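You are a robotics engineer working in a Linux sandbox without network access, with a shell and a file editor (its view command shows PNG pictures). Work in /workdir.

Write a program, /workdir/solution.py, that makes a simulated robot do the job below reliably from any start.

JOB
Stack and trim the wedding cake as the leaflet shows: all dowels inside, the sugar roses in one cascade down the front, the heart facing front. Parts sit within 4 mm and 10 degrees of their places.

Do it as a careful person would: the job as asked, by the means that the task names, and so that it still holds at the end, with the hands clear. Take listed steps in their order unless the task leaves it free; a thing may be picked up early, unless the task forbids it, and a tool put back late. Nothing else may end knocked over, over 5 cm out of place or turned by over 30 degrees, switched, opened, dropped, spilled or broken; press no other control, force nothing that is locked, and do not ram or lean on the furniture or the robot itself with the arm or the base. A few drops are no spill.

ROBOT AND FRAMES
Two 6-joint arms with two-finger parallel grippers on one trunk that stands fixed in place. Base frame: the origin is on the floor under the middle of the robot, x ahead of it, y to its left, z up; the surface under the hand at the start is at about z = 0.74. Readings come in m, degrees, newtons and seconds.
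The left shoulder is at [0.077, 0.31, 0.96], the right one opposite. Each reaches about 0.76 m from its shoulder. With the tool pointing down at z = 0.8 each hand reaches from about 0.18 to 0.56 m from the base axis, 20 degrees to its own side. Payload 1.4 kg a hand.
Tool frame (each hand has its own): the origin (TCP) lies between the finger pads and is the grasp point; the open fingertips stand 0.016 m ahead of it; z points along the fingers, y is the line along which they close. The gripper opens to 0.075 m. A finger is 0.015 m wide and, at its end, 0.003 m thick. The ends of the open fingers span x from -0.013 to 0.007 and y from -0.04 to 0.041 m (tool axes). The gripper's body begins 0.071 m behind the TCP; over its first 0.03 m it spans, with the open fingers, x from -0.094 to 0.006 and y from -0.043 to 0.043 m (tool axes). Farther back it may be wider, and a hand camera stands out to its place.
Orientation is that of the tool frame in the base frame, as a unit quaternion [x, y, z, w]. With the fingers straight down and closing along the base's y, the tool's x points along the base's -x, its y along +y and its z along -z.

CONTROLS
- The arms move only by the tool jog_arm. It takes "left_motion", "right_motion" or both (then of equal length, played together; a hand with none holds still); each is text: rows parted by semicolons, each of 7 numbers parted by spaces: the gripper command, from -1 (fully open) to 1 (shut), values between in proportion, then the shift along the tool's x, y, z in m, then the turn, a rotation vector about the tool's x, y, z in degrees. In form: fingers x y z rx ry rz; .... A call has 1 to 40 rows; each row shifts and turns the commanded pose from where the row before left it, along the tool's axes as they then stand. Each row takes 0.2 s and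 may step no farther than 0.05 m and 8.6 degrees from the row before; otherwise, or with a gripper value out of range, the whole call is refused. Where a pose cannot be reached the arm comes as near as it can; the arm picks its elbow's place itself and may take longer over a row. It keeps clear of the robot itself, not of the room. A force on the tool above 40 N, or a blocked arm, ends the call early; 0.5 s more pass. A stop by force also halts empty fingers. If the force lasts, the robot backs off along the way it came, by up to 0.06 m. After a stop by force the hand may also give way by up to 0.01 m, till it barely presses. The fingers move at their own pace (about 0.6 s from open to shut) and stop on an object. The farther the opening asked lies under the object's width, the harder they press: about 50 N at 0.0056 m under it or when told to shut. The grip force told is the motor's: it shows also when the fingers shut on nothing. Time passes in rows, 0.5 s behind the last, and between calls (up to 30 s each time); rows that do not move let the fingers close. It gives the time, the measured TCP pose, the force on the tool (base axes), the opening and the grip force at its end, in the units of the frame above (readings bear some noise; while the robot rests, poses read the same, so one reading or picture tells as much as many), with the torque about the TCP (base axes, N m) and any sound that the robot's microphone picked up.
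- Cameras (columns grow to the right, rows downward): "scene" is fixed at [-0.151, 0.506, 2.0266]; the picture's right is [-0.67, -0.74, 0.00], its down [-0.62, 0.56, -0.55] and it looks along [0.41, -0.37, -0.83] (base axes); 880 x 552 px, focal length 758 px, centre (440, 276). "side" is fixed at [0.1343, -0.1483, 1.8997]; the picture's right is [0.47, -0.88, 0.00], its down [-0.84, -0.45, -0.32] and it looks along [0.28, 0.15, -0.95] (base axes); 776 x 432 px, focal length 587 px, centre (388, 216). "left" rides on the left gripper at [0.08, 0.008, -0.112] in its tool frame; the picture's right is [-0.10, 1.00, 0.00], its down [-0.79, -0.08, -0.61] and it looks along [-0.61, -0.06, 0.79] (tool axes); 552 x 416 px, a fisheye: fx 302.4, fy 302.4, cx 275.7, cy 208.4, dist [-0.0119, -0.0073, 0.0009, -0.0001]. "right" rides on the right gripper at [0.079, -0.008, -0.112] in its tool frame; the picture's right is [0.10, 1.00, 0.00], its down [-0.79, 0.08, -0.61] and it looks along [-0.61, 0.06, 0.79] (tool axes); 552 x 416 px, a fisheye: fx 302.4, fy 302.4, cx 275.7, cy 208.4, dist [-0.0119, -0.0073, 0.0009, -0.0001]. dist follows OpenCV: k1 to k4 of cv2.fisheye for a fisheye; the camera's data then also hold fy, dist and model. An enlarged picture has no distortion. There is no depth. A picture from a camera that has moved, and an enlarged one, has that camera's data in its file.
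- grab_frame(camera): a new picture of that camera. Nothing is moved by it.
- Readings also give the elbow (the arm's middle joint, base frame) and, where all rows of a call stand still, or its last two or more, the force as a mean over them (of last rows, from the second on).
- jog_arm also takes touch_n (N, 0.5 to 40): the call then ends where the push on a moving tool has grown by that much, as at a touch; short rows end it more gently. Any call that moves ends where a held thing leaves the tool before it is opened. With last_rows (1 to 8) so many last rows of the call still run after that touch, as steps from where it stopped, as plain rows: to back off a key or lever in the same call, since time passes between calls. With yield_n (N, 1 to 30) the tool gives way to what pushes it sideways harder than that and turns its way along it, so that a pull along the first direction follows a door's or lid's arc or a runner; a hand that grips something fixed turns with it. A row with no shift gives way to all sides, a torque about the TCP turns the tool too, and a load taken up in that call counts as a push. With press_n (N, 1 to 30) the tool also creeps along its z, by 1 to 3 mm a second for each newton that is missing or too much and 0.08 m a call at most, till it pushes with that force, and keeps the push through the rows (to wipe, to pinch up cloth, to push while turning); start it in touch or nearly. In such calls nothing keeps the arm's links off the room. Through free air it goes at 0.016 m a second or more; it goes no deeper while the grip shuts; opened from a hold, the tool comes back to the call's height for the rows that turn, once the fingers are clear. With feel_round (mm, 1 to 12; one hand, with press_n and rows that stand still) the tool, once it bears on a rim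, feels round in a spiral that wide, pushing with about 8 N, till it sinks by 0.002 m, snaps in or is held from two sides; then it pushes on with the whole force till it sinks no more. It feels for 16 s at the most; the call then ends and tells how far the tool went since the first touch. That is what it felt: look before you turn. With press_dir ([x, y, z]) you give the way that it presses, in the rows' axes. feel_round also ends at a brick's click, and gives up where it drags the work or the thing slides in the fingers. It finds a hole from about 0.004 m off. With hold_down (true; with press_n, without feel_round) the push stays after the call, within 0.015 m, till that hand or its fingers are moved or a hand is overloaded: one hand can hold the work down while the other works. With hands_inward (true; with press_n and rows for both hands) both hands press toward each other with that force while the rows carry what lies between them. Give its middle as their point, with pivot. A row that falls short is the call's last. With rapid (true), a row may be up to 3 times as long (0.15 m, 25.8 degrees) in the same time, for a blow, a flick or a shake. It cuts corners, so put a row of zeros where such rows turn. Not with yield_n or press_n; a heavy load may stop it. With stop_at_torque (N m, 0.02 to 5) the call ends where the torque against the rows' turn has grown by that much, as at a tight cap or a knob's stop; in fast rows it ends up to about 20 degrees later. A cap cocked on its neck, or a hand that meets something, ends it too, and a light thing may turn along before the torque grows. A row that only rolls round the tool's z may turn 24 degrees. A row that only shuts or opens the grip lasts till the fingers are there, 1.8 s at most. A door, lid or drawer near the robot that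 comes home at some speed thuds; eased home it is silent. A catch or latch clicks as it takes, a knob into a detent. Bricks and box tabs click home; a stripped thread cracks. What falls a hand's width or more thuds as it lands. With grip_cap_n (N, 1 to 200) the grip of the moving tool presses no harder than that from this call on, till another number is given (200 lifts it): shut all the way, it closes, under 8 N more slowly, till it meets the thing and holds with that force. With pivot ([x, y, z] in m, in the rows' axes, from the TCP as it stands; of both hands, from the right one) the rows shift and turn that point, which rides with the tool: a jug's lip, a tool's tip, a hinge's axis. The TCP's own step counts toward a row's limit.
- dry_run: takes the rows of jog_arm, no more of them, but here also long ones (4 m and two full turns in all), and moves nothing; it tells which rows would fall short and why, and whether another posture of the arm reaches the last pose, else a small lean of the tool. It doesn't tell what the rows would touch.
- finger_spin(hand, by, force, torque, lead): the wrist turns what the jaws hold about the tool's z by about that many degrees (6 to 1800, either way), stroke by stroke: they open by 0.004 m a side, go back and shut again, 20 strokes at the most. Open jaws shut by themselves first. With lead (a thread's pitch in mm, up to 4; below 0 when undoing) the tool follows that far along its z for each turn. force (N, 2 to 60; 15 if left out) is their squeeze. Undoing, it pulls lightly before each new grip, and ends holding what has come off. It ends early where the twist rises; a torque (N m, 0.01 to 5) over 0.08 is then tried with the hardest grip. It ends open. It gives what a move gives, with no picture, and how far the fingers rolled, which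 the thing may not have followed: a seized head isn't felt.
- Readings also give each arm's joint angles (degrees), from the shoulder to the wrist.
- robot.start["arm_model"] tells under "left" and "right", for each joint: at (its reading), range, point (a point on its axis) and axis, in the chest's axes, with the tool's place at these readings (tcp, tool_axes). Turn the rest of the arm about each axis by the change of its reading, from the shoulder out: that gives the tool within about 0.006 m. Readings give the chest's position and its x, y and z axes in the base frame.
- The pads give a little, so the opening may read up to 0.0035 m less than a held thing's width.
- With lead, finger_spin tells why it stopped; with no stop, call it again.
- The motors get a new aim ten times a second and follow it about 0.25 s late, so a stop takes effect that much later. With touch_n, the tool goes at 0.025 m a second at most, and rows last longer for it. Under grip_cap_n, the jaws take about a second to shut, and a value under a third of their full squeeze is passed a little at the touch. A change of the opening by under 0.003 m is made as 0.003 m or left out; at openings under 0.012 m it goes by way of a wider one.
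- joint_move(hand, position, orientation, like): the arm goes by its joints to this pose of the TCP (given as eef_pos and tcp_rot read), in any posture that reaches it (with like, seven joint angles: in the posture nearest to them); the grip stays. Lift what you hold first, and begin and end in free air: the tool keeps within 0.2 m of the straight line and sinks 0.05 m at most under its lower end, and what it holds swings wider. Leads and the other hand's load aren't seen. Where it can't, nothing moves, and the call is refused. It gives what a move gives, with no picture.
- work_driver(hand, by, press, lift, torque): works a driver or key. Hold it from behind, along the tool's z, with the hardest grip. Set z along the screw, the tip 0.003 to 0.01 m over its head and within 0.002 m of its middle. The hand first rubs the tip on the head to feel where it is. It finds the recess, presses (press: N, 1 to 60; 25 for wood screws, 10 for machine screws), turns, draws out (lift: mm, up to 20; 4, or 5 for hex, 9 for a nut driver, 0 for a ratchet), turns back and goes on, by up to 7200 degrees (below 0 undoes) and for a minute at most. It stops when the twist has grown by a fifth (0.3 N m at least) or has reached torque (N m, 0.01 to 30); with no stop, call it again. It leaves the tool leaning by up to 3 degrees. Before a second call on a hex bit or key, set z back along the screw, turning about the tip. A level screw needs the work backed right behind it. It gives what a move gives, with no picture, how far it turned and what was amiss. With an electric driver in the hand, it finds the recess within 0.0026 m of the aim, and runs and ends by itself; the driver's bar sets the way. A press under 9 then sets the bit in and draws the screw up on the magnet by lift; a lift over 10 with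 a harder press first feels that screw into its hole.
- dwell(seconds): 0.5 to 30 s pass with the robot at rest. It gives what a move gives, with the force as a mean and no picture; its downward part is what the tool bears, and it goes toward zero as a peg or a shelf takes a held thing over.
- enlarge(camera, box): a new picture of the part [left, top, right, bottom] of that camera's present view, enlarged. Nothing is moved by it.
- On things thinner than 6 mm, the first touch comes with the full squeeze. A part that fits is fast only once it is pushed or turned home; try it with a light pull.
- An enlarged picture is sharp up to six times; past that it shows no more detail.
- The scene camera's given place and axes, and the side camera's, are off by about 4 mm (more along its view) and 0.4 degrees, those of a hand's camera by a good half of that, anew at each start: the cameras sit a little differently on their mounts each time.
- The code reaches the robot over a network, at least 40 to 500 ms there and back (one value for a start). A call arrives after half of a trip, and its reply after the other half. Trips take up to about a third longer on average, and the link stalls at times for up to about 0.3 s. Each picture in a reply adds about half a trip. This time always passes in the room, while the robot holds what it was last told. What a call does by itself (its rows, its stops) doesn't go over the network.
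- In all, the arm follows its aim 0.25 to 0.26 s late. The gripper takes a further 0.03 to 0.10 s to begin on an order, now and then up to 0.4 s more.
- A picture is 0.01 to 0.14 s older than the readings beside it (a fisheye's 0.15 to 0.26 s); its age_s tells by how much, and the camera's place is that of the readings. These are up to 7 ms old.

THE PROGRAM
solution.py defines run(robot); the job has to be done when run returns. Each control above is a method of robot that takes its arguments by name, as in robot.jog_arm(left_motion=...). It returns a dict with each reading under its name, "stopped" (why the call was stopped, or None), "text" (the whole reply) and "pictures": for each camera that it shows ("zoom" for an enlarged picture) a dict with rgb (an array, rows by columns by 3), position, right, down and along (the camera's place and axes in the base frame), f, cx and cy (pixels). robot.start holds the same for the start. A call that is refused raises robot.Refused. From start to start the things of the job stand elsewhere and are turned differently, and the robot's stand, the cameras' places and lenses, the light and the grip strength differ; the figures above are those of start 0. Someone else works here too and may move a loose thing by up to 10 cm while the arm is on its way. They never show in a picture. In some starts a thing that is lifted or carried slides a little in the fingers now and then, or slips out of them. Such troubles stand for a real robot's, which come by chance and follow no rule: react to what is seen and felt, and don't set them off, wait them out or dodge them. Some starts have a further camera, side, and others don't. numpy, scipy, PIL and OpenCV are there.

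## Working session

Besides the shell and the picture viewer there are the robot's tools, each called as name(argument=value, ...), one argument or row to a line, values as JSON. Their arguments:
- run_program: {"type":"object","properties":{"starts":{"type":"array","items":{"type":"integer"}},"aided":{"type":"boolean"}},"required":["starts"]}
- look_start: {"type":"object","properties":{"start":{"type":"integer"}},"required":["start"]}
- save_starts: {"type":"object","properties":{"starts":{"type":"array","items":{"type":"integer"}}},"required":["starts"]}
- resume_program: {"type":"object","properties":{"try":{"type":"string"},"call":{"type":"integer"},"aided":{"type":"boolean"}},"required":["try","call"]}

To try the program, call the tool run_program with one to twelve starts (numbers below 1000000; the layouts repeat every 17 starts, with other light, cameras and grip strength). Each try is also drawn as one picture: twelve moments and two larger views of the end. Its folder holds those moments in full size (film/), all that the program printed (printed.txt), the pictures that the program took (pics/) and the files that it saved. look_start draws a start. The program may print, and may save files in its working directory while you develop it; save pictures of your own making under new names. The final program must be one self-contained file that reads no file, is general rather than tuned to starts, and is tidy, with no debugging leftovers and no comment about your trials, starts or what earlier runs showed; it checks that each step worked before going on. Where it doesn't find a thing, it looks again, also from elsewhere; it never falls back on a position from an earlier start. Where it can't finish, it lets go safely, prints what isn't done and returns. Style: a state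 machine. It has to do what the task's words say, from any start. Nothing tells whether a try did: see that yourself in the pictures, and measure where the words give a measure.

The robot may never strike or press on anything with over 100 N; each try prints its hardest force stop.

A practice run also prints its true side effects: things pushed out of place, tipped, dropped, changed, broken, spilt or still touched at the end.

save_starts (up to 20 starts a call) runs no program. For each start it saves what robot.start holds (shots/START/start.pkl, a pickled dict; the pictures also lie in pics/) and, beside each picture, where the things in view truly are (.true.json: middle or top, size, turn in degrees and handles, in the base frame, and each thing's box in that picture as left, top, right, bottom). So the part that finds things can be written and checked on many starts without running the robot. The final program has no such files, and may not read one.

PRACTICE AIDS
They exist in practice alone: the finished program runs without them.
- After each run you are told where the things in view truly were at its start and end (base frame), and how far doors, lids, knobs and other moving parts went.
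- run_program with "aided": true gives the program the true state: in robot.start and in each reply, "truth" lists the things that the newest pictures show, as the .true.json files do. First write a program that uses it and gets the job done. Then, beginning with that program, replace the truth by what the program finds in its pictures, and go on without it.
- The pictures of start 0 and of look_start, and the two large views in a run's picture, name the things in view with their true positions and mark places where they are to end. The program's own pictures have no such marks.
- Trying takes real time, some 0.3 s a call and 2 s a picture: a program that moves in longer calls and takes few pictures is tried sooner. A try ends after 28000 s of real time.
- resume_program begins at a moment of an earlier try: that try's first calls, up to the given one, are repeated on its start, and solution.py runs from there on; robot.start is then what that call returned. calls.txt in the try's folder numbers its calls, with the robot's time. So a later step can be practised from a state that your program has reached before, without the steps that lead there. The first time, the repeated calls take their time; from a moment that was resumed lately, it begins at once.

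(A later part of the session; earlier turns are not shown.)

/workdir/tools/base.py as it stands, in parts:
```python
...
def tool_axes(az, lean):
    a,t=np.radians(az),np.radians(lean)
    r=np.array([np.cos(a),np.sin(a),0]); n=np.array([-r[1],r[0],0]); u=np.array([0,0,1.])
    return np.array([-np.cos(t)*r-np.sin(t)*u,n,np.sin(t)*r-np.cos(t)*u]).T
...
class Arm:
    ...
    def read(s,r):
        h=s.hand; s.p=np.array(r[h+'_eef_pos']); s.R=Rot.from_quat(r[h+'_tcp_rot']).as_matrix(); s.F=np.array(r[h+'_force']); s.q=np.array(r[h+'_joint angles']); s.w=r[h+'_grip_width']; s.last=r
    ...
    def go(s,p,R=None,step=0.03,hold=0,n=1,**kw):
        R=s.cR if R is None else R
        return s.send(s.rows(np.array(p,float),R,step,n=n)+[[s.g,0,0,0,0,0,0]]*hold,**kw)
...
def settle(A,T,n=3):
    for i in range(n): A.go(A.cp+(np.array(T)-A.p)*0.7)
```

run_program(
  starts=[170,187,204,221,238,255,272,289,306,323,340,357],
  aided=true,
)

```text
start 170: the program ran to its end; ended at 122 s after 71 calls; force stops 0; side effects: none; picture: runs/012_start170/film.png
truly, at the start (base frame, m): long dowel middle [0.578, 0.251, 0.786], turned -82.0 degrees; long dowel middle [0.585, 0.202, 0.786], turned -82.0 degrees; long dowel middle [0.592, 0.152, 0.786], turned -82.0 degrees; long dowel middle [0.599, 0.103, 0.786], turned -82.0 degrees; medium cake tier middle [0.388, 0.21, 0.786], turned 90.0 degrees; short dowel middle [0.532, 0.219, 0.777], turned -82.0 degrees; short dowel middle [0.539, 0.17, 0.777], turned -82.0 degrees; short dowel middle [0.546, 0.12, 0.777], turned -82.0 degrees; small cake tier middle [0.375, -0.352, 0.78], turned -147.0 degrees; blue sugar rose middle [0.599, -0.29, 0.775], turned -96.0 degrees; pink sugar rose middle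 [0.592, -0.349, 0.775], turned -96.0 degrees; blue sugar rose middle [0.586, -0.409, 0.775], turned -96.0 degrees; pink sugar rose middle [0.542, -0.314, 0.775], turned -96.0 degrees; blue sugar rose middle [0.535, -0.373, 0.775], turned -96.0 degrees; heart topper middle [0.457, -0.537, 0.78], turned 138.0 degrees; sugar flower block middle [0.565, -0.346, 0.754], turned -96.0 degrees
truly, at the end (base frame, m): long dowel middle [0.578, 0.251, 0.786], turned -82.0 degrees; long dowel middle [0.585, 0.202, 0.786], turned -82.0 degrees; long dowel middle [0.592, 0.152, 0.786], turned -82.0 degrees; long dowel middle [0.599, 0.103, 0.786], turned -82.0 degrees; medium cake tier middle [0.365, 0.218, 0.786], turned 90.0 degrees; short dowel middle [0.532, 0.219, 0.777], turned -82.0 degrees; short dowel middle [0.539, 0.17, 0.777], turned -82.0 degrees; short dowel middle [0.546, 0.12, 0.777], turned -82.0 degrees; small cake tier middle [0.371, -0.351, 0.78], turned -148.0 degrees; blue sugar rose middle [0.599, -0.29, 0.775], turned -96.0 degrees; pink sugar rose middle [0.592, -0.349, 0.775], turned -96.0 degrees; blue sugar rose middle [0.586, -0.409, 0.775], turned -96.0 degrees; pink sugar rose middle [0.542, -0.314, 0.775], turned -96.0 degrees; blue sugar rose middle [0.535, -0.373, 0.775], turned -96.0 degrees; heart topper middle [0.457, -0.537, 0.78], turned 138.0 degrees; dowel block middle [0.564, 0.173, 0.754], turned -82.0 degrees

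start 187: the program ran to its end; ended at 101 s after 62 calls; force stops 0; side effects: none; picture: runs/012_start187/film.png
truly, at the start (base frame, m): long dowel middle [0.578, 0.251, 0.786], turned -82.0 degrees; long dowel middle [0.585, 0.202, 0.786], turned -82.0 degrees; long dowel middle [0.592, 0.152, 0.786], turned -82.0 degrees; long dowel middle [0.599, 0.103, 0.786], turned -82.0 degrees; medium cake tier middle [0.388, 0.21, 0.786], turned 90.0 degrees; short dowel middle [0.532, 0.219, 0.777], turned -82.0 degrees; short dowel middle [0.539, 0.17, 0.777], turned -82.0 degrees; short dowel middle [0.546, 0.12, 0.777], turned -82.0 degrees; small cake tier middle [0.375, -0.352, 0.78], turned -147.0 degrees; blue sugar rose middle [0.599, -0.29, 0.775], turned -96.0 degrees; pink sugar rose middle [0.592, -0.349, 0.775], turned -96.0 degrees; blue sugar rose middle [0.586, -0.409, 0.775], turned -96.0 degrees; pink sugar rose middle [0.542, -0.314, 0.775], turned -96.0 degrees; blue sugar rose middle [0.535, -0.373, 0.775], turned -96.0 degrees; heart topper middle [0.457, -0.537, 0.78], turned 138.0 degrees; sugar flower block middle [0.565, -0.346, 0.754], turned -96.0 degrees
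truly, at the end (base frame, m): long dowel middle [0.578, 0.251, 0.786], turned -82.0 degrees; long dowel middle [0.585, 0.202, 0.786], turned -82.0 degrees; long dowel middle [0.592, 0.152, 0.786], turned -82.0 degrees; long dowel middle [0.599, 0.103, 0.786], turned -82.0 degrees; medium cake tier middle [0.368, 0.219, 0.786], turned 96.0 degrees; short dowel middle [0.532, 0.219, 0.777], turned -82.0 degrees; short dowel middle [0.539, 0.17, 0.777], turned -82.0 degrees; short dowel middle [0.546, 0.12, 0.777], turned -82.0 degrees; small cake tier middle [0.362, -0.35, 0.78], turned -147.0 degrees; blue sugar rose middle [0.599, -0.29, 0.775], turned -96.0 degrees; pink sugar rose middle [0.592, -0.349, 0.775], turned -96.0 degrees; blue sugar rose middle [0.586, -0.409, 0.775], turned -96.0 degrees; pink sugar rose middle [0.542, -0.314, 0.775], turned -96.0 degrees; blue sugar rose middle [0.535, -0.373, 0.775], turned -96.0 degrees; heart topper middle [0.457, -0.537, 0.78], turned 138.0 degrees; sugar flower block middle [0.565, -0.346, 0.754], turned -96.0 degrees

start 204: the program ran to its end; ended at 133 s after 71 calls; force stops 0; side effects: none; picture: runs/012_start204/film.png
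truly, at the start (base frame, m): long dowel middle [0.578, 0.251, 0.786], turned -82.0 degrees; long dowel middle [0.585, 0.202, 0.786], turned -82.0 degrees; long dowel middle [0.592, 0.152, 0.786], turned -82.0 degrees; long dowel middle [0.599, 0.103, 0.786], turned -82.0 degrees; medium cake tier middle [0.388, 0.21, 0.786], turned 90.0 degrees; short dowel middle [0.532, 0.219, 0.777], turned -82.0 degrees; short dowel middle [0.539, 0.17, 0.777], turned -82.0 degrees; short dowel middle [0.546, 0.12, 0.777], turned -82.0 degrees; small cake tier middle [0.375, -0.352, 0.78], turned -147.0 degrees; blue sugar rose middle [0.599, -0.29, 0.775], turned -96.0 degrees; pink sugar rose middle [0.592, -0.349, 0.775], turned -96.0 degrees; blue sugar rose middle [0.586, -0.409, 0.775], turned -96.0 degrees; pink sugar rose middle [0.542, -0.314, 0.775], turned -96.0 degrees; blue sugar rose middle [0.535, -0.373, 0.775], turned -96.0 degrees; heart topper middle [0.457, -0.537, 0.78], turned 138.0 degrees; sugar flower block middle [0.565, -0.346, 0.754], turned -96.0 degrees
truly, at the end (base frame, m): long dowel middle [0.578, 0.251, 0.786], turned -82.0 degrees; long dowel middle [0.585, 0.202, 0.786], turned -82.0 degrees; long dowel middle [0.592, 0.152, 0.786], turned -82.0 degrees; long dowel middle [0.599, 0.103, 0.786], turned -82.0 degrees; medium cake tier middle [0.367, 0.215, 0.786], turned 97.0 degrees; short dowel middle [0.532, 0.219, 0.777], turned -82.0 degrees; short dowel middle [0.539, 0.17, 0.777], turned -82.0 degrees; short dowel middle [0.546, 0.12, 0.777], turned -82.0 degrees; small cake tier middle [0.363, -0.35, 0.78], turned -147.0 degrees; blue sugar rose middle [0.599, -0.29, 0.775], turned -96.0 degrees; pink sugar rose middle [0.592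, -0.349, 0.775], turned -96.0 degrees; blue sugar rose middle [0.586, -0.409, 0.775], turned -96.0 degrees; pink sugar rose middle [0.542, -0.314, 0.775], turned -96.0 degrees; blue sugar rose middle [0.535, -0.373, 0.775], turned -96.0 degrees; heart topper middle [0.457, -0.537, 0.78], turned 138.0 degrees; sugar flower block middle [0.565, -0.346, 0.754], turned -96.0 degrees

start 221: the program ran to its end; ended at 139 s after 94 calls; force stops 0; side effects: none; picture: runs/012_start221/film.png
truly, at the start (base frame, m): long dowel middle [0.578, 0.251, 0.786], turned -82.0 degrees; long dowel middle [0.585, 0.202, 0.786], turned -82.0 degrees; long dowel middle [0.592, 0.152, 0.786], turned -82.0 degrees; long dowel middle [0.599, 0.103, 0.786], turned -82.0 degrees; medium cake tier middle [0.388, 0.21, 0.786], turned 90.0 degrees; short dowel middle [0.532, 0.219, 0.777], turned -82.0 degrees; short dowel middle [0.539, 0.17, 0.777], turned -82.0 degrees; short dowel middle [0.546, 0.12, 0.777], turned -82.0 degrees; small cake tier middle [0.375, -0.352, 0.78], turned -147.0 degrees; blue sugar rose middle [0.599, -0.29, 0.775], turned -96.0 degrees; pink sugar rose middle [0.592, -0.349, 0.775], turned -96.0 degrees; blue sugar rose middle [0.586, -0.409, 0.775], turned -96.0 degrees; pink sugar rose middle [0.542, -0.314, 0.775], turned -96.0 degrees; blue sugar rose middle [0.535, -0.373, 0.775], turned -96.0 degrees; heart topper middle [0.457, -0.537, 0.78], turned 138.0 degrees; sugar flower block middle [0.565, -0.346, 0.754], turned -96.0 degrees
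truly, at the end (base frame, m): long dowel middle [0.578, 0.251, 0.786], turned -82.0 degrees; long dowel middle [0.585, 0.202, 0.786], turned -82.0 degrees; long dowel middle [0.592, 0.152, 0.786], turned -82.0 degrees; long dowel middle [0.599, 0.103, 0.786], turned -82.0 degrees; medium cake tier middle [0.368, 0.218, 0.786], turned 101.0 degrees; short dowel middle [0.532, 0.219, 0.777], turned -82.0 degrees; short dowel middle [0.539, 0.17, 0.777], turned -82.0 degrees; short dowel middle [0.546, 0.12, 0.777], turned -82.0 degrees; small cake tier middle [0.372, -0.354, 0.78], turned -147.0 degrees; blue sugar rose middle [0.599, -0.29, 0.775], turned -96.0 degrees; pink sugar rose middle [0.592, -0.349, 0.775], turned -96.0 degrees; blue sugar rose middle [0.586, -0.409, 0.775], turned -96.0 degrees; pink sugar rose middle [0.542, -0.314, 0.775], turned -96.0 degrees; blue sugar rose middle [0.535, -0.373, 0.775], turned -96.0 degrees; heart topper middle [0.457, -0.537, 0.78], turned 138.0 degrees; sugar flower block middle [0.565, -0.346, 0.754], turned -96.0 degrees

start 238: the program ran to its end; ended at 152 s after 94 calls; force stops 0; side effects: tier middle broken; tier top broken; picture: runs/012_start238/film.png
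truly, at the start (base frame, m): long dowel middle [0.578, 0.251, 0.786], turned -82.0 degrees; long dowel middle [0.585, 0.202, 0.786], turned -82.0 degrees; long dowel middle [0.592, 0.152, 0.786], turned -82.0 degrees; long dowel middle [0.599, 0.103, 0.786], turned -82.0 degrees; medium cake tier middle [0.388, 0.21, 0.786], turned 90.0 degrees; short dowel middle [0.532, 0.219, 0.777], turned -82.0 degrees; short dowel middle [0.539, 0.17, 0.777], turned -82.0 degrees; short dowel middle [0.546, 0.12, 0.777], turned -82.0 degrees; small cake tier middle [0.375, -0.352, 0.78], turned -147.0 degrees; blue sugar rose middle [0.599, -0.29, 0.775], turned -96.0 degrees; pink sugar rose middle [0.592, -0.349, 0.775], turned -96.0 degrees; blue sugar rose middle [0.586, -0.409, 0.775], turned -96.0 degrees; pink sugar rose middle [0.542, -0.314, 0.775], turned -96.0 degrees; blue sugar rose middle [0.535, -0.373, 0.775], turned -96.0 degrees; heart topper middle [0.457, -0.537, 0.78], turned 138.0 degrees; sugar flower block middle [0.565, -0.346, 0.754], turned -96.0 degrees
truly, at the end (base frame, m): long dowel middle [0.578, 0.251, 0.786], turned -82.0 degrees; long dowel middle [0.585, 0.202, 0.786], turned -82.0 degrees; long dowel middle [0.592, 0.152, 0.786], turned -82.0 degrees; long dowel middle [0.599, 0.103, 0.786], turned -82.0 degrees; medium cake tier middle [0.385, 0.208, 0.786], turned 90.0 degrees; short dowel middle [0.532, 0.219, 0.777], turned -82.0 degrees; short dowel middle [0.539, 0.17, 0.777], turned -82.0 degrees; short dowel middle [0.546, 0.12, 0.777], turned -82.0 degrees; small cake tier middle [0.375, -0.353, 0.78], turned -147.0 degrees; blue sugar rose middle [0.599, -0.29, 0.775], turned -96.0 degrees; pink sugar rose middle [0.592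, -0.349, 0.775], turned -96.0 degrees; blue sugar rose middle [0.586, -0.409, 0.775], turned -96.0 degrees; pink sugar rose middle [0.542, -0.314, 0.775], turned -96.0 degrees; blue sugar rose middle [0.535, -0.373, 0.775], turned -96.0 degrees; heart topper middle [0.457, -0.537, 0.78], turned 138.0 degrees; dowel block middle [0.564, 0.173, 0.754], turned -82.0 degrees

start 255: the program ran to its end; ended at 59 s after 39 calls; force stops 0; side effects: tier middle broken; tier top broken; picture: runs/012_start255/film.png
truly, at the start (base frame, m): long dowel middle [0.578, 0.251, 0.786], turned -82.0 degrees; long dowel middle [0.585, 0.202, 0.786], turned -82.0 degrees; long dowel middle [0.592, 0.152, 0.786], turned -82.0 degrees; long dowel middle [0.599, 0.103, 0.786], turned -82.0 degrees; medium cake tier middle [0.388, 0.21, 0.786], turned 90.0 degrees; short dowel middle [0.532, 0.219, 0.777], turned -82.0 degrees; short dowel middle [0.539, 0.17, 0.777], turned -82.0 degrees; short dowel middle [0.546, 0.12, 0.777], turned -82.0 degrees; small cake tier middle [0.375, -0.352, 0.78], turned -147.0 degrees; blue sugar rose middle [0.599, -0.29, 0.775], turned -96.0 degrees; pink sugar rose middle [0.592, -0.349, 0.775], turned -96.0 degrees; blue sugar rose middle [0.586, -0.409, 0.775], turned -96.0 degrees; pink sugar rose middle [0.542, -0.314, 0.775], turned -96.0 degrees; blue sugar rose middle [0.535, -0.373, 0.775], turned -96.0 degrees; heart topper middle [0.457, -0.537, 0.78], turned 138.0 degrees; sugar flower block middle [0.565, -0.346, 0.754], turned -96.0 degrees
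truly, at the end (base frame, m): long dowel middle [0.578, 0.251, 0.786], turned -82.0 degrees; long dowel middle [0.585, 0.202, 0.786], turned -82.0 degrees; long dowel middle [0.592, 0.152, 0.786], turned -82.0 degrees; long dowel middle [0.599, 0.103, 0.786], turned -82.0 degrees; medium cake tier middle [0.372, 0.213, 0.786], turned 93.0 degrees; short dowel middle [0.532, 0.219, 0.777], turned -82.0 degrees; short dowel middle [0.539, 0.17, 0.777], turned -82.0 degrees; short dowel middle [0.546, 0.12, 0.777], turned -82.0 degrees; small cake tier middle [0.377, -0.353, 0.78], turned -147.0 degrees; blue sugar rose middle [0.599, -0.29, 0.775], turned -96.0 degrees; pink sugar rose middle [0.592, -0.349, 0.775], turned -96.0 degrees; blue sugar rose middle [0.586, -0.409, 0.775], turned -96.0 degrees; pink sugar rose middle [0.542, -0.314, 0.775], turned -96.0 degrees; blue sugar rose middle [0.535, -0.373, 0.775], turned -96.0 degrees; heart topper middle [0.457, -0.537, 0.78], turned 138.0 degrees; sugar flower block middle [0.565, -0.346, 0.754], turned -96.0 degrees

start 272: the program ran to its end; ended at 85 s after 48 calls; force stops 0; side effects: tier middle broken; tier top broken; picture: runs/012_start272/film.png
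truly, at the start (base frame, m): long dowel middle [0.578, 0.251, 0.786], turned -82.0 degrees; long dowel middle [0.585, 0.202, 0.786], turned -82.0 degrees; long dowel middle [0.592, 0.152, 0.786], turned -82.0 degrees; long dowel middle [0.599, 0.103, 0.786], turned -82.0 degrees; medium cake tier middle [0.388, 0.21, 0.786], turned 90.0 degrees; short dowel middle [0.532, 0.219, 0.777], turned -82.0 degrees; short dowel middle [0.539, 0.17, 0.777], turned -82.0 degrees; short dowel middle [0.546, 0.12, 0.777], turned -82.0 degrees; small cake tier middle [0.375, -0.352, 0.78], turned -147.0 degrees; blue sugar rose middle [0.599, -0.29, 0.775], turned -96.0 degrees; pink sugar rose middle [0.592, -0.349, 0.775], turned -96.0 degrees; blue sugar rose middle [0.586, -0.409, 0.775], turned -96.0 degrees; pink sugar rose middle [0.542, -0.314, 0.775], turned -96.0 degrees; blue sugar rose middle [0.535, -0.373, 0.775], turned -96.0 degrees; heart topper middle [0.457, -0.537, 0.78], turned 138.0 degrees; large cake tier middle [0.45, -0.1, 0.81], turned -90.0 degrees
truly, at the end (base frame, m): long dowel middle [0.578, 0.251, 0.786], turned -82.0 degrees; long dowel middle [0.585, 0.202, 0.786], turned -82.0 degrees; long dowel middle [0.592, 0.152, 0.786], turned -82.0 degrees; long dowel middle [0.599, 0.103, 0.786], turned -82.0 degrees; medium cake tier middle [0.381, 0.21, 0.786], turned 91.0 degrees; short dowel middle [0.532, 0.219, 0.777], turned -82.0 degrees; short dowel middle [0.539, 0.17, 0.777], turned -82.0 degrees; short dowel middle [0.546, 0.12, 0.777], turned -82.0 degrees; small cake tier middle [0.37, -0.349, 0.78], turned -145.0 degrees; blue sugar rose middle [0.599, -0.29, 0.775], turned -96.0 degrees; pink sugar rose middle [0.592, -0.349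, 0.775], turned -96.0 degrees; blue sugar rose middle [0.586, -0.409, 0.775], turned -96.0 degrees; pink sugar rose middle [0.542, -0.314, 0.775], turned -96.0 degrees; blue sugar rose middle [0.535, -0.373, 0.775], turned -96.0 degrees; heart topper middle [0.457, -0.537, 0.78], turned 138.0 degrees; dowel block middle [0.564, 0.173, 0.754], turned -82.0 degrees

start 289: the program ran to its end; ended at 154 s after 94 calls; force stops 0; side effects: tier middle broken; picture: runs/012_start289/film.png
truly, at the start (base frame, m): long dowel middle [0.578, 0.251, 0.786], turned -82.0 degrees; long dowel middle [0.585, 0.202, 0.786], turned -82.0 degrees; long dowel middle [0.592, 0.152, 0.786], turned -82.0 degrees; long dowel middle [0.599, 0.103, 0.786], turned -82.0 degrees; medium cake tier middle [0.388, 0.21, 0.786], turned 90.0 degrees; short dowel middle [0.532, 0.219, 0.777], turned -82.0 degrees; short dowel middle [0.539, 0.17, 0.777], turned -82.0 degrees; short dowel middle [0.546, 0.12, 0.777], turned -82.0 degrees; small cake tier middle [0.375, -0.352, 0.78], turned -147.0 degrees; blue sugar rose middle [0.599, -0.29, 0.775], turned -96.0 degrees; pink sugar rose middle [0.592, -0.349, 0.775], turned -96.0 degrees; blue sugar rose middle [0.586, -0.409, 0.775], turned -96.0 degrees; pink sugar rose middle [0.542, -0.314, 0.775], turned -96.0 degrees; blue sugar rose middle [0.535, -0.373, 0.775], turned -96.0 degrees; heart topper middle [0.457, -0.537, 0.78], turned 138.0 degrees; sugar flower block middle [0.565, -0.346, 0.754], turned -96.0 degrees
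truly, at the end (base frame, m): long dowel middle [0.578, 0.251, 0.786], turned -82.0 degrees; long dowel middle [0.585, 0.202, 0.786], turned -82.0 degrees; long dowel middle [0.592, 0.152, 0.786], turned -82.0 degrees; long dowel middle [0.599, 0.103, 0.786], turned -82.0 degrees; medium cake tier middle [0.389, 0.209, 0.786], turned 91.0 degrees; short dowel middle [0.532, 0.219, 0.777], turned -82.0 degrees; short dowel middle [0.539, 0.17, 0.777], turned -82.0 degrees; short dowel middle [0.546, 0.12, 0.777], turned -82.0 degrees; small cake tier middle [0.377, -0.357, 0.78], turned -148.0 degrees; blue sugar rose middle [0.599, -0.29, 0.775], turned -96.0 degrees; pink sugar rose middle [0.592, -0.349, 0.775], turned -96.0 degrees; blue sugar rose middle [0.586, -0.409, 0.775], turned -96.0 degrees; pink sugar rose middle [0.542, -0.314, 0.775], turned -96.0 degrees; blue sugar rose middle [0.535, -0.373, 0.775], turned -96.0 degrees; heart topper middle [0.457, -0.537, 0.78], turned 138.0 degrees; dowel block middle [0.564, 0.173, 0.754], turned -82.0 degrees

start 306: the program ran to its end; ended at 167 s after 94 calls; force stops 0; side effects: none; picture: runs/012_start306/film.png
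truly, at the start (base frame, m): long dowel middle [0.578, 0.251, 0.786], turned -82.0 degrees; long dowel middle [0.585, 0.202, 0.786], turned -82.0 degrees; long dowel middle [0.592, 0.152, 0.786], turned -82.0 degrees; long dowel middle [0.599, 0.103, 0.786], turned -82.0 degrees; medium cake tier middle [0.388, 0.21, 0.786], turned 90.0 degrees; short dowel middle [0.532, 0.219, 0.777], turned -82.0 degrees; short dowel middle [0.539, 0.17, 0.777], turned -82.0 degrees; short dowel middle [0.546, 0.12, 0.777], turned -82.0 degrees; small cake tier middle [0.375, -0.352, 0.78], turned -147.0 degrees; blue sugar rose middle [0.599, -0.29, 0.775], turned -96.0 degrees; pink sugar rose middle [0.592, -0.349, 0.775], turned -96.0 degrees; blue sugar rose middle [0.586, -0.409, 0.775], turned -96.0 degrees; pink sugar rose middle [0.542, -0.314, 0.775], turned -96.0 degrees; blue sugar rose middle [0.535, -0.373, 0.775], turned -96.0 degrees; heart topper middle [0.457, -0.537, 0.78], turned 138.0 degrees; sugar flower block middle [0.565, -0.346, 0.754], turned -96.0 degrees
truly, at the end (base frame, m): long dowel middle [0.578, 0.251, 0.786], turned -82.0 degrees; long dowel middle [0.585, 0.202, 0.786], turned -82.0 degrees; long dowel middle [0.592, 0.152, 0.786], turned -82.0 degrees; long dowel middle [0.599, 0.103, 0.786], turned -82.0 degrees; medium cake tier middle [0.369, 0.215, 0.786], turned 91.0 degrees; short dowel middle [0.532, 0.219, 0.777], turned -82.0 degrees; short dowel middle [0.539, 0.17, 0.777], turned -82.0 degrees; short dowel middle [0.546, 0.12, 0.777], turned -82.0 degrees; small cake tier middle [0.374, -0.355, 0.78], turned -147.0 degrees; blue sugar rose middle [0.599, -0.29, 0.775], turned -96.0 degrees; pink sugar rose middle [0.592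, -0.349, 0.775], turned -96.0 degrees; blue sugar rose middle [0.586, -0.409, 0.775], turned -96.0 degrees; pink sugar rose middle [0.542, -0.314, 0.775], turned -96.0 degrees; blue sugar rose middle [0.535, -0.373, 0.775], turned -96.0 degrees; heart topper middle [0.457, -0.537, 0.78], turned 138.0 degrees; sugar flower block middle [0.565, -0.346, 0.754], turned -96.0 degrees

start 323: the program ran to its end; ended at 113 s after 79 calls; force stops 0; side effects: tier middle broken; tier top broken; picture: runs/012_start323/film.png
truly, at the start (base frame, m): long dowel middle [0.578, 0.251, 0.786], turned -82.0 degrees; long dowel middle [0.585, 0.202, 0.786], turned -82.0 degrees; long dowel middle [0.592, 0.152, 0.786], turned -82.0 degrees; long dowel middle [0.599, 0.103, 0.786], turned -82.0 degrees; medium cake tier middle [0.388, 0.21, 0.786], turned 90.0 degrees; short dowel middle [0.532, 0.219, 0.777], turned -82.0 degrees; short dowel middle [0.539, 0.17, 0.777], turned -82.0 degrees; short dowel middle [0.546, 0.12, 0.777], turned -82.0 degrees; small cake tier middle [0.375, -0.352, 0.78], turned -147.0 degrees; blue sugar rose middle [0.599, -0.29, 0.775], turned -96.0 degrees; pink sugar rose middle [0.592, -0.349, 0.775], turned -96.0 degrees; blue sugar rose middle [0.586, -0.409, 0.775], turned -96.0 degrees; pink sugar rose middle [0.542, -0.314, 0.775], turned -96.0 degrees; blue sugar rose middle [0.535, -0.373, 0.775], turned -96.0 degrees; heart topper middle [0.457, -0.537, 0.78], turned 138.0 degrees; sugar flower block middle [0.565, -0.346, 0.754], turned -96.0 degrees
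truly, at the end (base frame, m): long dowel middle [0.578, 0.251, 0.786], turned -82.0 degrees; long dowel middle [0.585, 0.202, 0.786], turned -82.0 degrees; long dowel middle [0.592, 0.152, 0.786], turned -82.0 degrees; long dowel middle [0.599, 0.103, 0.786], turned -82.0 degrees; medium cake tier middle [0.389, 0.208, 0.786], turned 91.0 degrees; short dowel middle [0.532, 0.219, 0.777], turned -82.0 degrees; short dowel middle [0.539, 0.17, 0.777], turned -82.0 degrees; short dowel middle [0.546, 0.12, 0.777], turned -82.0 degrees; small cake tier middle [0.373, -0.355, 0.78], turned -147.0 degrees; blue sugar rose middle [0.599, -0.29, 0.775], turned -96.0 degrees; pink sugar rose middle [0.592, -0.349, 0.775], turned -96.0 degrees; blue sugar rose middle [0.586, -0.409, 0.775], turned -96.0 degrees; pink sugar rose middle [0.542, -0.314, 0.775], turned -96.0 degrees; blue sugar rose middle [0.535, -0.373, 0.775], turned -96.0 degrees; heart topper middle [0.457, -0.537, 0.78], turned 138.0 degrees; sugar flower block middle [0.565, -0.346, 0.754], turned -96.0 degrees

start 340: the program ran to its end; ended at 144 s after 94 calls; force stops 0; side effects: tier middle broken; picture: runs/012_start340/film.png
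truly, at the start (base frame, m): long dowel middle [0.578, 0.251, 0.786], turned -82.0 degrees; long dowel middle [0.585, 0.202, 0.786], turned -82.0 degrees; long dowel middle [0.592, 0.152, 0.786], turned -82.0 degrees; long dowel middle [0.599, 0.103, 0.786], turned -82.0 degrees; medium cake tier middle [0.388, 0.21, 0.786], turned 90.0 degrees; short dowel middle [0.532, 0.219, 0.777], turned -82.0 degrees; short dowel middle [0.539, 0.17, 0.777], turned -82.0 degrees; short dowel middle [0.546, 0.12, 0.777], turned -82.0 degrees; small cake tier middle [0.375, -0.352, 0.78], turned -147.0 degrees; blue sugar rose middle [0.599, -0.29, 0.775], turned -96.0 degrees; pink sugar rose middle [0.592, -0.349, 0.775], turned -96.0 degrees; blue sugar rose middle [0.586, -0.409, 0.775], turned -96.0 degrees; pink sugar rose middle [0.542, -0.314, 0.775], turned -96.0 degrees; blue sugar rose middle [0.535, -0.373, 0.775], turned -96.0 degrees; heart topper middle [0.457, -0.537, 0.78], turned 138.0 degrees; sugar flower block middle [0.565, -0.346, 0.754], turned -96.0 degrees
truly, at the end (base frame, m): long dowel middle [0.578, 0.251, 0.786], turned -82.0 degrees; long dowel middle [0.585, 0.202, 0.786], turned -82.0 degrees; long dowel middle [0.592, 0.152, 0.786], turned -82.0 degrees; long dowel middle [0.599, 0.103, 0.786], turned -82.0 degrees; medium cake tier middle [0.387, 0.21, 0.786], turned 91.0 degrees; short dowel middle [0.532, 0.219, 0.777], turned -82.0 degrees; short dowel middle [0.539, 0.17, 0.777], turned -82.0 degrees; short dowel middle [0.546, 0.12, 0.777], turned -82.0 degrees; small cake tier middle [0.37, -0.353, 0.78], turned -146.0 degrees; blue sugar rose middle [0.599, -0.29, 0.775], turned -96.0 degrees; pink sugar rose middle [0.592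, -0.349, 0.775], turned -96.0 degrees; blue sugar rose middle [0.586, -0.409, 0.775], turned -96.0 degrees; pink sugar rose middle [0.542, -0.314, 0.775], turned -96.0 degrees; blue sugar rose middle [0.535, -0.373, 0.775], turned -96.0 degrees; heart topper middle [0.457, -0.537, 0.78], turned 138.0 degrees; sugar flower block middle [0.565, -0.346, 0.754], turned -96.0 degrees

start 357: the program ran to its end; ended at 76 s after 48 calls; force stops 0; side effects: none; picture: runs/012_start357/film.png
truly, at the start (base frame, m): long dowel middle [0.578, 0.251, 0.786], turned -82.0 degrees; long dowel middle [0.585, 0.202, 0.786], turned -82.0 degrees; long dowel middle [0.592, 0.152, 0.786], turned -82.0 degrees; long dowel middle [0.599, 0.103, 0.786], turned -82.0 degrees; medium cake tier middle [0.388, 0.21, 0.786], turned 90.0 degrees; short dowel middle [0.532, 0.219, 0.777], turned -82.0 degrees; short dowel middle [0.539, 0.17, 0.777], turned -82.0 degrees; short dowel middle [0.546, 0.12, 0.777], turned -82.0 degrees; small cake tier middle [0.375, -0.352, 0.78], turned -147.0 degrees; blue sugar rose middle [0.599, -0.29, 0.775], turned -96.0 degrees; pink sugar rose middle [0.592, -0.349, 0.775], turned -96.0 degrees; blue sugar rose middle [0.586, -0.409, 0.775], turned -96.0 degrees; pink sugar rose middle [0.542, -0.314, 0.775], turned -96.0 degrees; blue sugar rose middle [0.535, -0.373, 0.775], turned -96.0 degrees; heart topper middle [0.457, -0.537, 0.78], turned 138.0 degrees; sugar flower block middle [0.565, -0.346, 0.754], turned -96.0 degrees
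truly, at the end (base frame, m): long dowel middle [0.578, 0.251, 0.786], turned -82.0 degrees; long dowel middle [0.585, 0.202, 0.786], turned -82.0 degrees; long dowel middle [0.592, 0.152, 0.786], turned -82.0 degrees; long dowel middle [0.599, 0.103, 0.786], turned -82.0 degrees; medium cake tier middle [0.372, 0.214, 0.786], turned 99.0 degrees; short dowel middle [0.532, 0.219, 0.777], turned -82.0 degrees; short dowel middle [0.539, 0.17, 0.777], turned -82.0 degrees; short dowel middle [0.546, 0.12, 0.777], turned -82.0 degrees; small cake tier middle [0.364, -0.352, 0.78], turned -123.0 degrees; blue sugar rose middle [0.599, -0.29, 0.775], turned -96.0 degrees; pink sugar rose middle [0.592, -0.349, 0.775], turned -96.0 degrees; blue sugar rose middle [0.586, -0.409, 0.775], turned -96.0 degrees; pink sugar rose middle [0.542, -0.314, 0.775], turned -96.0 degrees; blue sugar rose middle [0.535, -0.373, 0.775], turned -96.0 degrees; heart topper middle [0.457, -0.537, 0.78], turned 138.0 degrees; dowel block middle [0.564, 0.173, 0.754], turned -82.0 degrees
```

```bash
cd /workdir && for s in 170 187 204 221 238 255 272 289 306 323 340 357; do grep -v RESYNC runs/012_start$s/log.txt; grep -c RESYNC runs/012_start$s/log.txt; done
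```

```text
small cap 5 45 0.03: | 15.9/5.6 14.5/1.1 14.2/4.0 14.2/4.4 | 15.4/2.4 15.4/1.9 15.4/1.6 15.4/1.5 up 15.4/1.3 15.4/2.0 dz 34 yaw -148 15.4/1.8 | 15.7/5.4 14.5/1.8 14.5/3.6 14.5/3.2 | 16.2/3.1 14.5/1.9 14.8/2.8 14.8/2.7 | 16.2/2.2 14.5/2.1 14.8/2.2 14.8/2.3 up 14.8/2.9 14.8/2.8 dz 40 yaw -148 14.8/2.8 
medium cap 5 45 0.03: | 16.2/2.2 16.2/1.6 15.4/2.5 15.4/2.3 | 15.1/4.1 15.1/3.1 15.1/3.0 15.1/3.0 up 0.0/19.3 0.0/19.2 dz 0 yaw 90 0.0/20.3 
1
small cap 6 45 0.03: | 15.9/6.3 14.5/4.7 14.3/3.4 14.3/3.9 | 16.1/3.6 14.5/2.2 14.5/3.7 14.5/3.5 up 14.5/3.3 14.5/3.0 dz 36 yaw -147 14.5/3.0 | 15.4/3.8 14.0/3.8 14.0/3.3 14.0/2.9 | 12.0/0.3 0.0/0.1 0.0/0.1 0.0/0.1 
medium cap 6 45 0.03: | 16.3/2.3 16.1/3.5 15.9/2.2 15.6/2.0 | 16.1/2.2 15.6/2.6 15.6/2.3 15.4/2.8 up 0.2/0.1 0.2/0.1 dz 0 yaw 96 0.2/0.0 
1
small cap 7 45 0.03: | 16.3/3.8 14.8/3.3 14.8/3.8 14.4/3.7 | 14.8/3.9 14.8/2.7 14.8/3.0 14.8/3.1 up 14.4/3.3 14.4/3.5 dz 34 yaw -147 14.4/3.4 | 15.5/5.1 14.4/4.2 14.1/3.7 14.1/4.2 | 15.5/6.1 14.1/4.8 14.1/4.8 14.1/4.2 | 15.5/5.7 14.1/4.6 14.1/4.8 14.1/4.7 up 14.1/4.2 14.1/4.2 dz 36 yaw -147 14.1/4.5 
medium cap 7 45 0.03: | 15.9/4.2 15.5/3.0 15.5/3.3 15.2/3.4 | 16.3/4.1 15.9/5.0 15.5/3.8 15.5/4.9 up 15.2/4.1 0.0/19.6 dz 0 yaw 97 0.0/19.6 
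1
small pos 0.0145 45 0.03: | 15.7/6.4 14.8/3.3 14.8/2.5 14.8/2.4 | 15.4/8.9 14.3/4.1 14.3/3.5 14.3/3.7 up 14.3/3.6 14.3/3.4 dz 0 yaw -147 14.3/3.1 | 15.7/6.5 14.8/3.1 14.8/2.8 14.8/2.2 | 15.4/9.2 14.3/5.0 14.3/3.8 14.3/4.3 | 15.7/6.3 14.8/2.7 14.8/2.5 14.8/3.2 up 14.8/2.1 14.8/2.0 dz 38 yaw -147 14.8/2.6 
medium pos 0.0145 45 0.03: | 16.2/12.3 15.1/6.2 14.8/5.0 14.6/4.4 | 16.2/11.5 15.1/6.4 14.8/4.7 14.8/4.6 up 14.8/4.2 14.0/0.0 dz 0 yaw 101 14.0/0.0 | 14.8/0.2 14.8/0.2 14.8/0.1 14.8/0.0 | 14.8/0.0 14.8/0.1 14.8/0.0 14.8/0.0 | 14.8/0.0 14.8/0.1 14.8/0.0 14.8/0.1 up 14.8/0.1 14.8/0.0 dz 0 yaw 101 14.8/0.0 
2
small pos 0.0135 45 0.022: | 13.3/0.1 13.3/0.1 13.3/0.0 13.3/0.0 | 13.3/0.0 13.3/0.0 13.3/0.1 13.3/0.0 up 13.3/0.1 13.3/0.1 dz 0 yaw -147 13.3/0.1 | 13.3/0.1 13.3/0.0 13.3/0.1 13.3/0.0 | 13.3/0.0 13.3/0.0 13.3/0.1 13.3/0.1 | 13.3/0.0 13.3/0.1 13.3/0.0 13.3/0.1 up 13.3/0.0 13.3/0.1 dz 0 yaw -147 13.3/0.0 
medium pos 0.0135 45 0.022: | 13.9/8.5 11.2/48.9 13.9/0.3 13.9/0.8 | 13.3/1.0 13.3/0.9 13.3/0.5 13.3/0.0 up 13.3/0.1 13.3/0.1 dz -1 yaw 90 13.3/0.3 | 13.3/0.2 13.3/0.1 13.3/0.1 13.3/0.0 | 13.3/0.6 13.3/0.0 13.3/0.1 13.3/0.1 | 13.3/0.4 13.3/0.1 13.3/0.3 13.3/0.4 up 13.3/0.1 13.3/0.0 dz -1 yaw 90 13.3/0.5 
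1
small cap 5 0 0.02: | 9.0/14.9 5.7/3.8 6.0/5.9 6.0/6.5 
medium cap 5 0 0.02: | 11.6/6.6 11.0/3.8 10.9/3.1 10.9/2.5 | 11.8/7.0 11.1/3.7 11.0/2.7 9.0/15.1 up 9.0/4.6 0.0/0.0 dz 0 yaw 93 0.0/0.0 
1
small cap 5 0 0.04: | 11.2/5.1 10.9/3.6 10.8/3.6 10.8/3.4 | 8.8/16.7 5.6/31.7 6.0/5.3 6.0/5.8 up 6.0/6.0 6.0/5.9 dz 36 yaw -146 6.0/5.4 
medium cap 5 0 0.04: | 11.6/6.4 11.1/3.4 11.1/3.3 9.2/16.7 | 10.0/7.6 9.4/4.4 9.4/3.5 9.2/3.3 up 6.1/6.5 6.5/8.4 dz 20 yaw 91 6.8/5.5 
0
small pos 0.01 0 0.02: | 10.1/0.9 10.6/3.4 10.6/3.2 10.6/3.3 | 10.6/7.6 10.1/5.2 10.1/5.4 10.1/4.8 up 10.1/4.7 9.9/5.2 dz 0 yaw -146 9.9/4.5 | 11.0/6.2 10.6/3.0 10.6/2.7 10.6/3.5 | 12.9/0.2 10.6/2.6 10.6/3.3 10.6/3.1 | 11.0/0.2 10.6/3.5 10.3/3.3 10.3/3.3 up 10.3/2.4 10.3/2.0 dz 40 yaw -147 10.3/2.8 
medium pos 0.01 0 0.02: | 11.3/9.4 10.6/5.5 10.3/5.5 10.3/5.5 | 10.8/11.5 6.0/50.4 10.1/0.0 10.1/0.1 up 10.1/0.1 10.1/0.1 dz 0 yaw 91 10.1/0.0 | 10.1/0.0 10.1/0.0 10.1/0.1 10.1/0.1 | 10.1/0.1 10.1/0.0 10.1/0.1 10.1/0.1 | 10.1/0.0 10.1/0.0 10.1/0.1 10.1/0.0 up 10.1/0.1 10.1/0.0 dz 0 yaw 91 10.1/0.0 
5
small pos 0.01 0 0.016: | 10.4/2.4 10.4/4.0 10.6/3.9 10.6/4.0 | 11.0/9.5 10.2/6.0 10.2/5.5 10.2/5.8 up 10.0/4.9 10.0/4.7 dz 9 yaw -147 10.0/4.0 | 11.2/5.5 10.6/2.8 10.6/3.0 10.6/2.7 | 10.8/7.9 10.0/4.6 10.0/4.6 10.0/4.5 | 11.2/6.1 10.6/2.8 10.6/3.2 10.6/2.5 up 10.6/2.2 10.6/2.4 dz 36 yaw -148 10.6/2.2 
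medium pos 0.01 0 0.016: | 11.4/10.9 10.4/6.4 10.4/5.4 10.4/5.0 | 11.6/6.4 11.0/6.3 10.4/4.3 10.4/4.6 up 10.4/4.3 9.6/0.0 dz 0 yaw 91 9.6/0.0 | 9.2/0.0 9.2/0.0 9.2/0.0 9.2/0.1 | 10.4/0.0 10.4/0.2 10.4/0.1 10.4/0.1 | 10.4/0.2 10.4/0.0 10.4/0.0 10.4/0.0 up 10.4/0.0 10.4/0.0 dz 0 yaw 91 10.4/0.1 
3
small pos 0.0096 0 0.02: | 9.4/0.8 9.7/2.9 9.7/2.3 9.7/2.3 | 10.4/3.6 10.1/2.3 10.1/1.9 10.1/2.2 up 10.1/2.7 10.1/2.0 dz 5 yaw -147 10.1/1.9 | 12.6/0.0 9.4/2.9 9.4/2.9 9.4/2.7 | 9.7/4.9 9.4/2.7 9.4/2.8 9.4/3.1 | 9.0/45.4 8.6/0.1 8.6/0.0 8.6/0.0 up 8.6/0.1 8.6/0.2 dz 0 yaw -147 8.6/0.5 
medium pos 0.0096 0 0.02: | 11.2/10.1 10.4/6.6 10.1/6.5 10.1/6.0 | 10.4/11.5 6.5/49.5 9.4/0.0 9.4/0.1 up 9.4/0.6 9.4/0.1 dz 0 yaw 91 9.4/0.4 | 8.6/0.2 8.6/0.3 8.6/0.0 8.6/0.1 
5
small pos 0.0104 0 0.02: | 11.6/5.6 11.0/3.7 11.0/2.7 11.0/3.1 | 11.2/6.4 10.8/4.3 10.6/3.4 10.6/3.8 up 10.4/2.9 10.4/3.1 dz 10 yaw -147 10.4/2.7 | 11.2/4.2 11.0/2.6 10.8/2.4 10.8/1.6 | 11.0/5.6 10.4/3.2 10.4/3.0 10.4/4.0 | 11.4/4.5 11.0/2.3 10.8/2.3 10.8/2.1 up 10.8/2.0 10.8/2.4 dz 39 yaw -147 10.8/2.4 
medium pos 0.0104 0 0.02: | 11.6/7.5 11.0/4.4 10.8/3.7 10.8/3.6 | 12.0/6.3 13.6/0.1 10.8/0.3 10.6/0.7 up 10.6/0.4 10.6/0.1 dz 0 yaw 91 10.6/0.1 | 10.6/0.9 10.6/0.2 10.6/0.6 10.6/0.1 | 10.6/0.4 10.6/0.3 10.6/0.2 10.6/0.2 | 10.8/0.2 10.8/0.4 10.8/0.5 10.8/0.3 up 10.6/0.0 10.6/0.1 dz 0 yaw 91 10.8/0.2 
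2
small cap 6 30 0.03: | 14.2/2.6 14.2/3.3 14.3/3.4 14.2/3.1 | 15.4/5.3 14.2/3.7 13.9/3.6 13.9/4.2 up 0.5/0.1 0.5/0.2 dz 0 yaw -123 0.5/0.0 
medium cap 6 30 0.03: | 15.8/5.3 15.5/3.0 15.4/2.0 15.4/3.0 | 15.8/2.2 15.6/2.7 15.4/2.6 15.4/2.4 up 0.0/23.3 0.0/23.0 dz 0 yaw 99 0.0/23.6 
2
```

```bash
cd /workdir && cat > tools/e2.py <<'EOF'
def run(robot):
    import os
    n=int(os.getcwd().split('start')[-1])//17
    L=Arm(robot,'left'); Q=Arm(robot,'right')
    def st(A): return '%.1f/%.1f '%(A.w*1000,A.last[A.hand+'_finger_force'])
    def G(w): return 1-2*w/0.075
    M=[(7.9,),(9,),(10,),(12,),(14,),(5,9),(6,11),(5,7,9,11)]
    caps=M[n%len(M)]
    def find(A,name):
        robot.grab_frame(camera=A.hand); A.read(robot.dwell(seconds=0.5))
        return [x for x in A.last['truth'] if name in x['name']][0]
    for A,name,z in ((L,'medium',0.820),(Q,'small',0.808)):
        s='%s %s: '%(name,caps)
        t=[x for x in robot.start['truth'] if name in x['name']][0]
        P=np.array(t['centre'][:2]+[z]); az=(t['yaw']+45+50)%90-50
        A.g=G(0.034); A.go(P+[0,0,0.1],tool_axes(az,25))
        for k in range(4):
            t=find(A,name); P=np.array(t['centre'][:2]+[z]); az=(t['yaw']+45-az+45)%90-45+az
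            A.go(P+[0,0,0.005],tool_axes(az,25),step=0.02); settle(A,P,2)
            s+='\n  | '
            for v in caps:
                A.g=1; A.go(A.cp,n=1,grip_cap_n=v); s+='c'+st(A)
                for i in range(3): A.read(robot.dwell(seconds=0.5)); s+=st(A)
            if k==0: robot.enlarge(camera=A.hand,box=[126,0,426,300])
            c=A.cp.copy()
            A.go(A.cp+[0.012*np.cos(np.radians(az)),0.012*np.sin(np.radians(az)),0.05],step=0.008,hold=5); s+='up '+st(A)
            for d in (0.5,10,20):
                A.read(robot.dwell(seconds=d)); t=[x for x in A.last['truth'] if name in x['name']][0]
                s+=st(A)+'(%.0f,%.0f) '%((A.p[2]-t['centre'][2])*1000,t['yaw'])
                if A.w<0.005: break
            if k==0: robot.enlarge(camera=A.hand,box=[126,0,426,300])
            A.go(c+[0,0,0.005],step=0.008); s+=st(A)
            bad=0.004<A.w<0.0105
            A.g=G(0.034); A.go(A.cp,n=1); A.go(A.cp+[0,0,0.05])
            if bad: break
        robot.enlarge(camera=A.hand,box=[126,0,426,300]); A.go(A.cp+[0,0,0.1])
        open('log.txt','a').write(s+'\n')
EOF
cat tools/base.py tools/e2.py > solution.py; python3 -c "print([17*i for i in range(24,32)])"
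```

```text
[408, 425, 442, 459, 476, 493, 510, 527]
```

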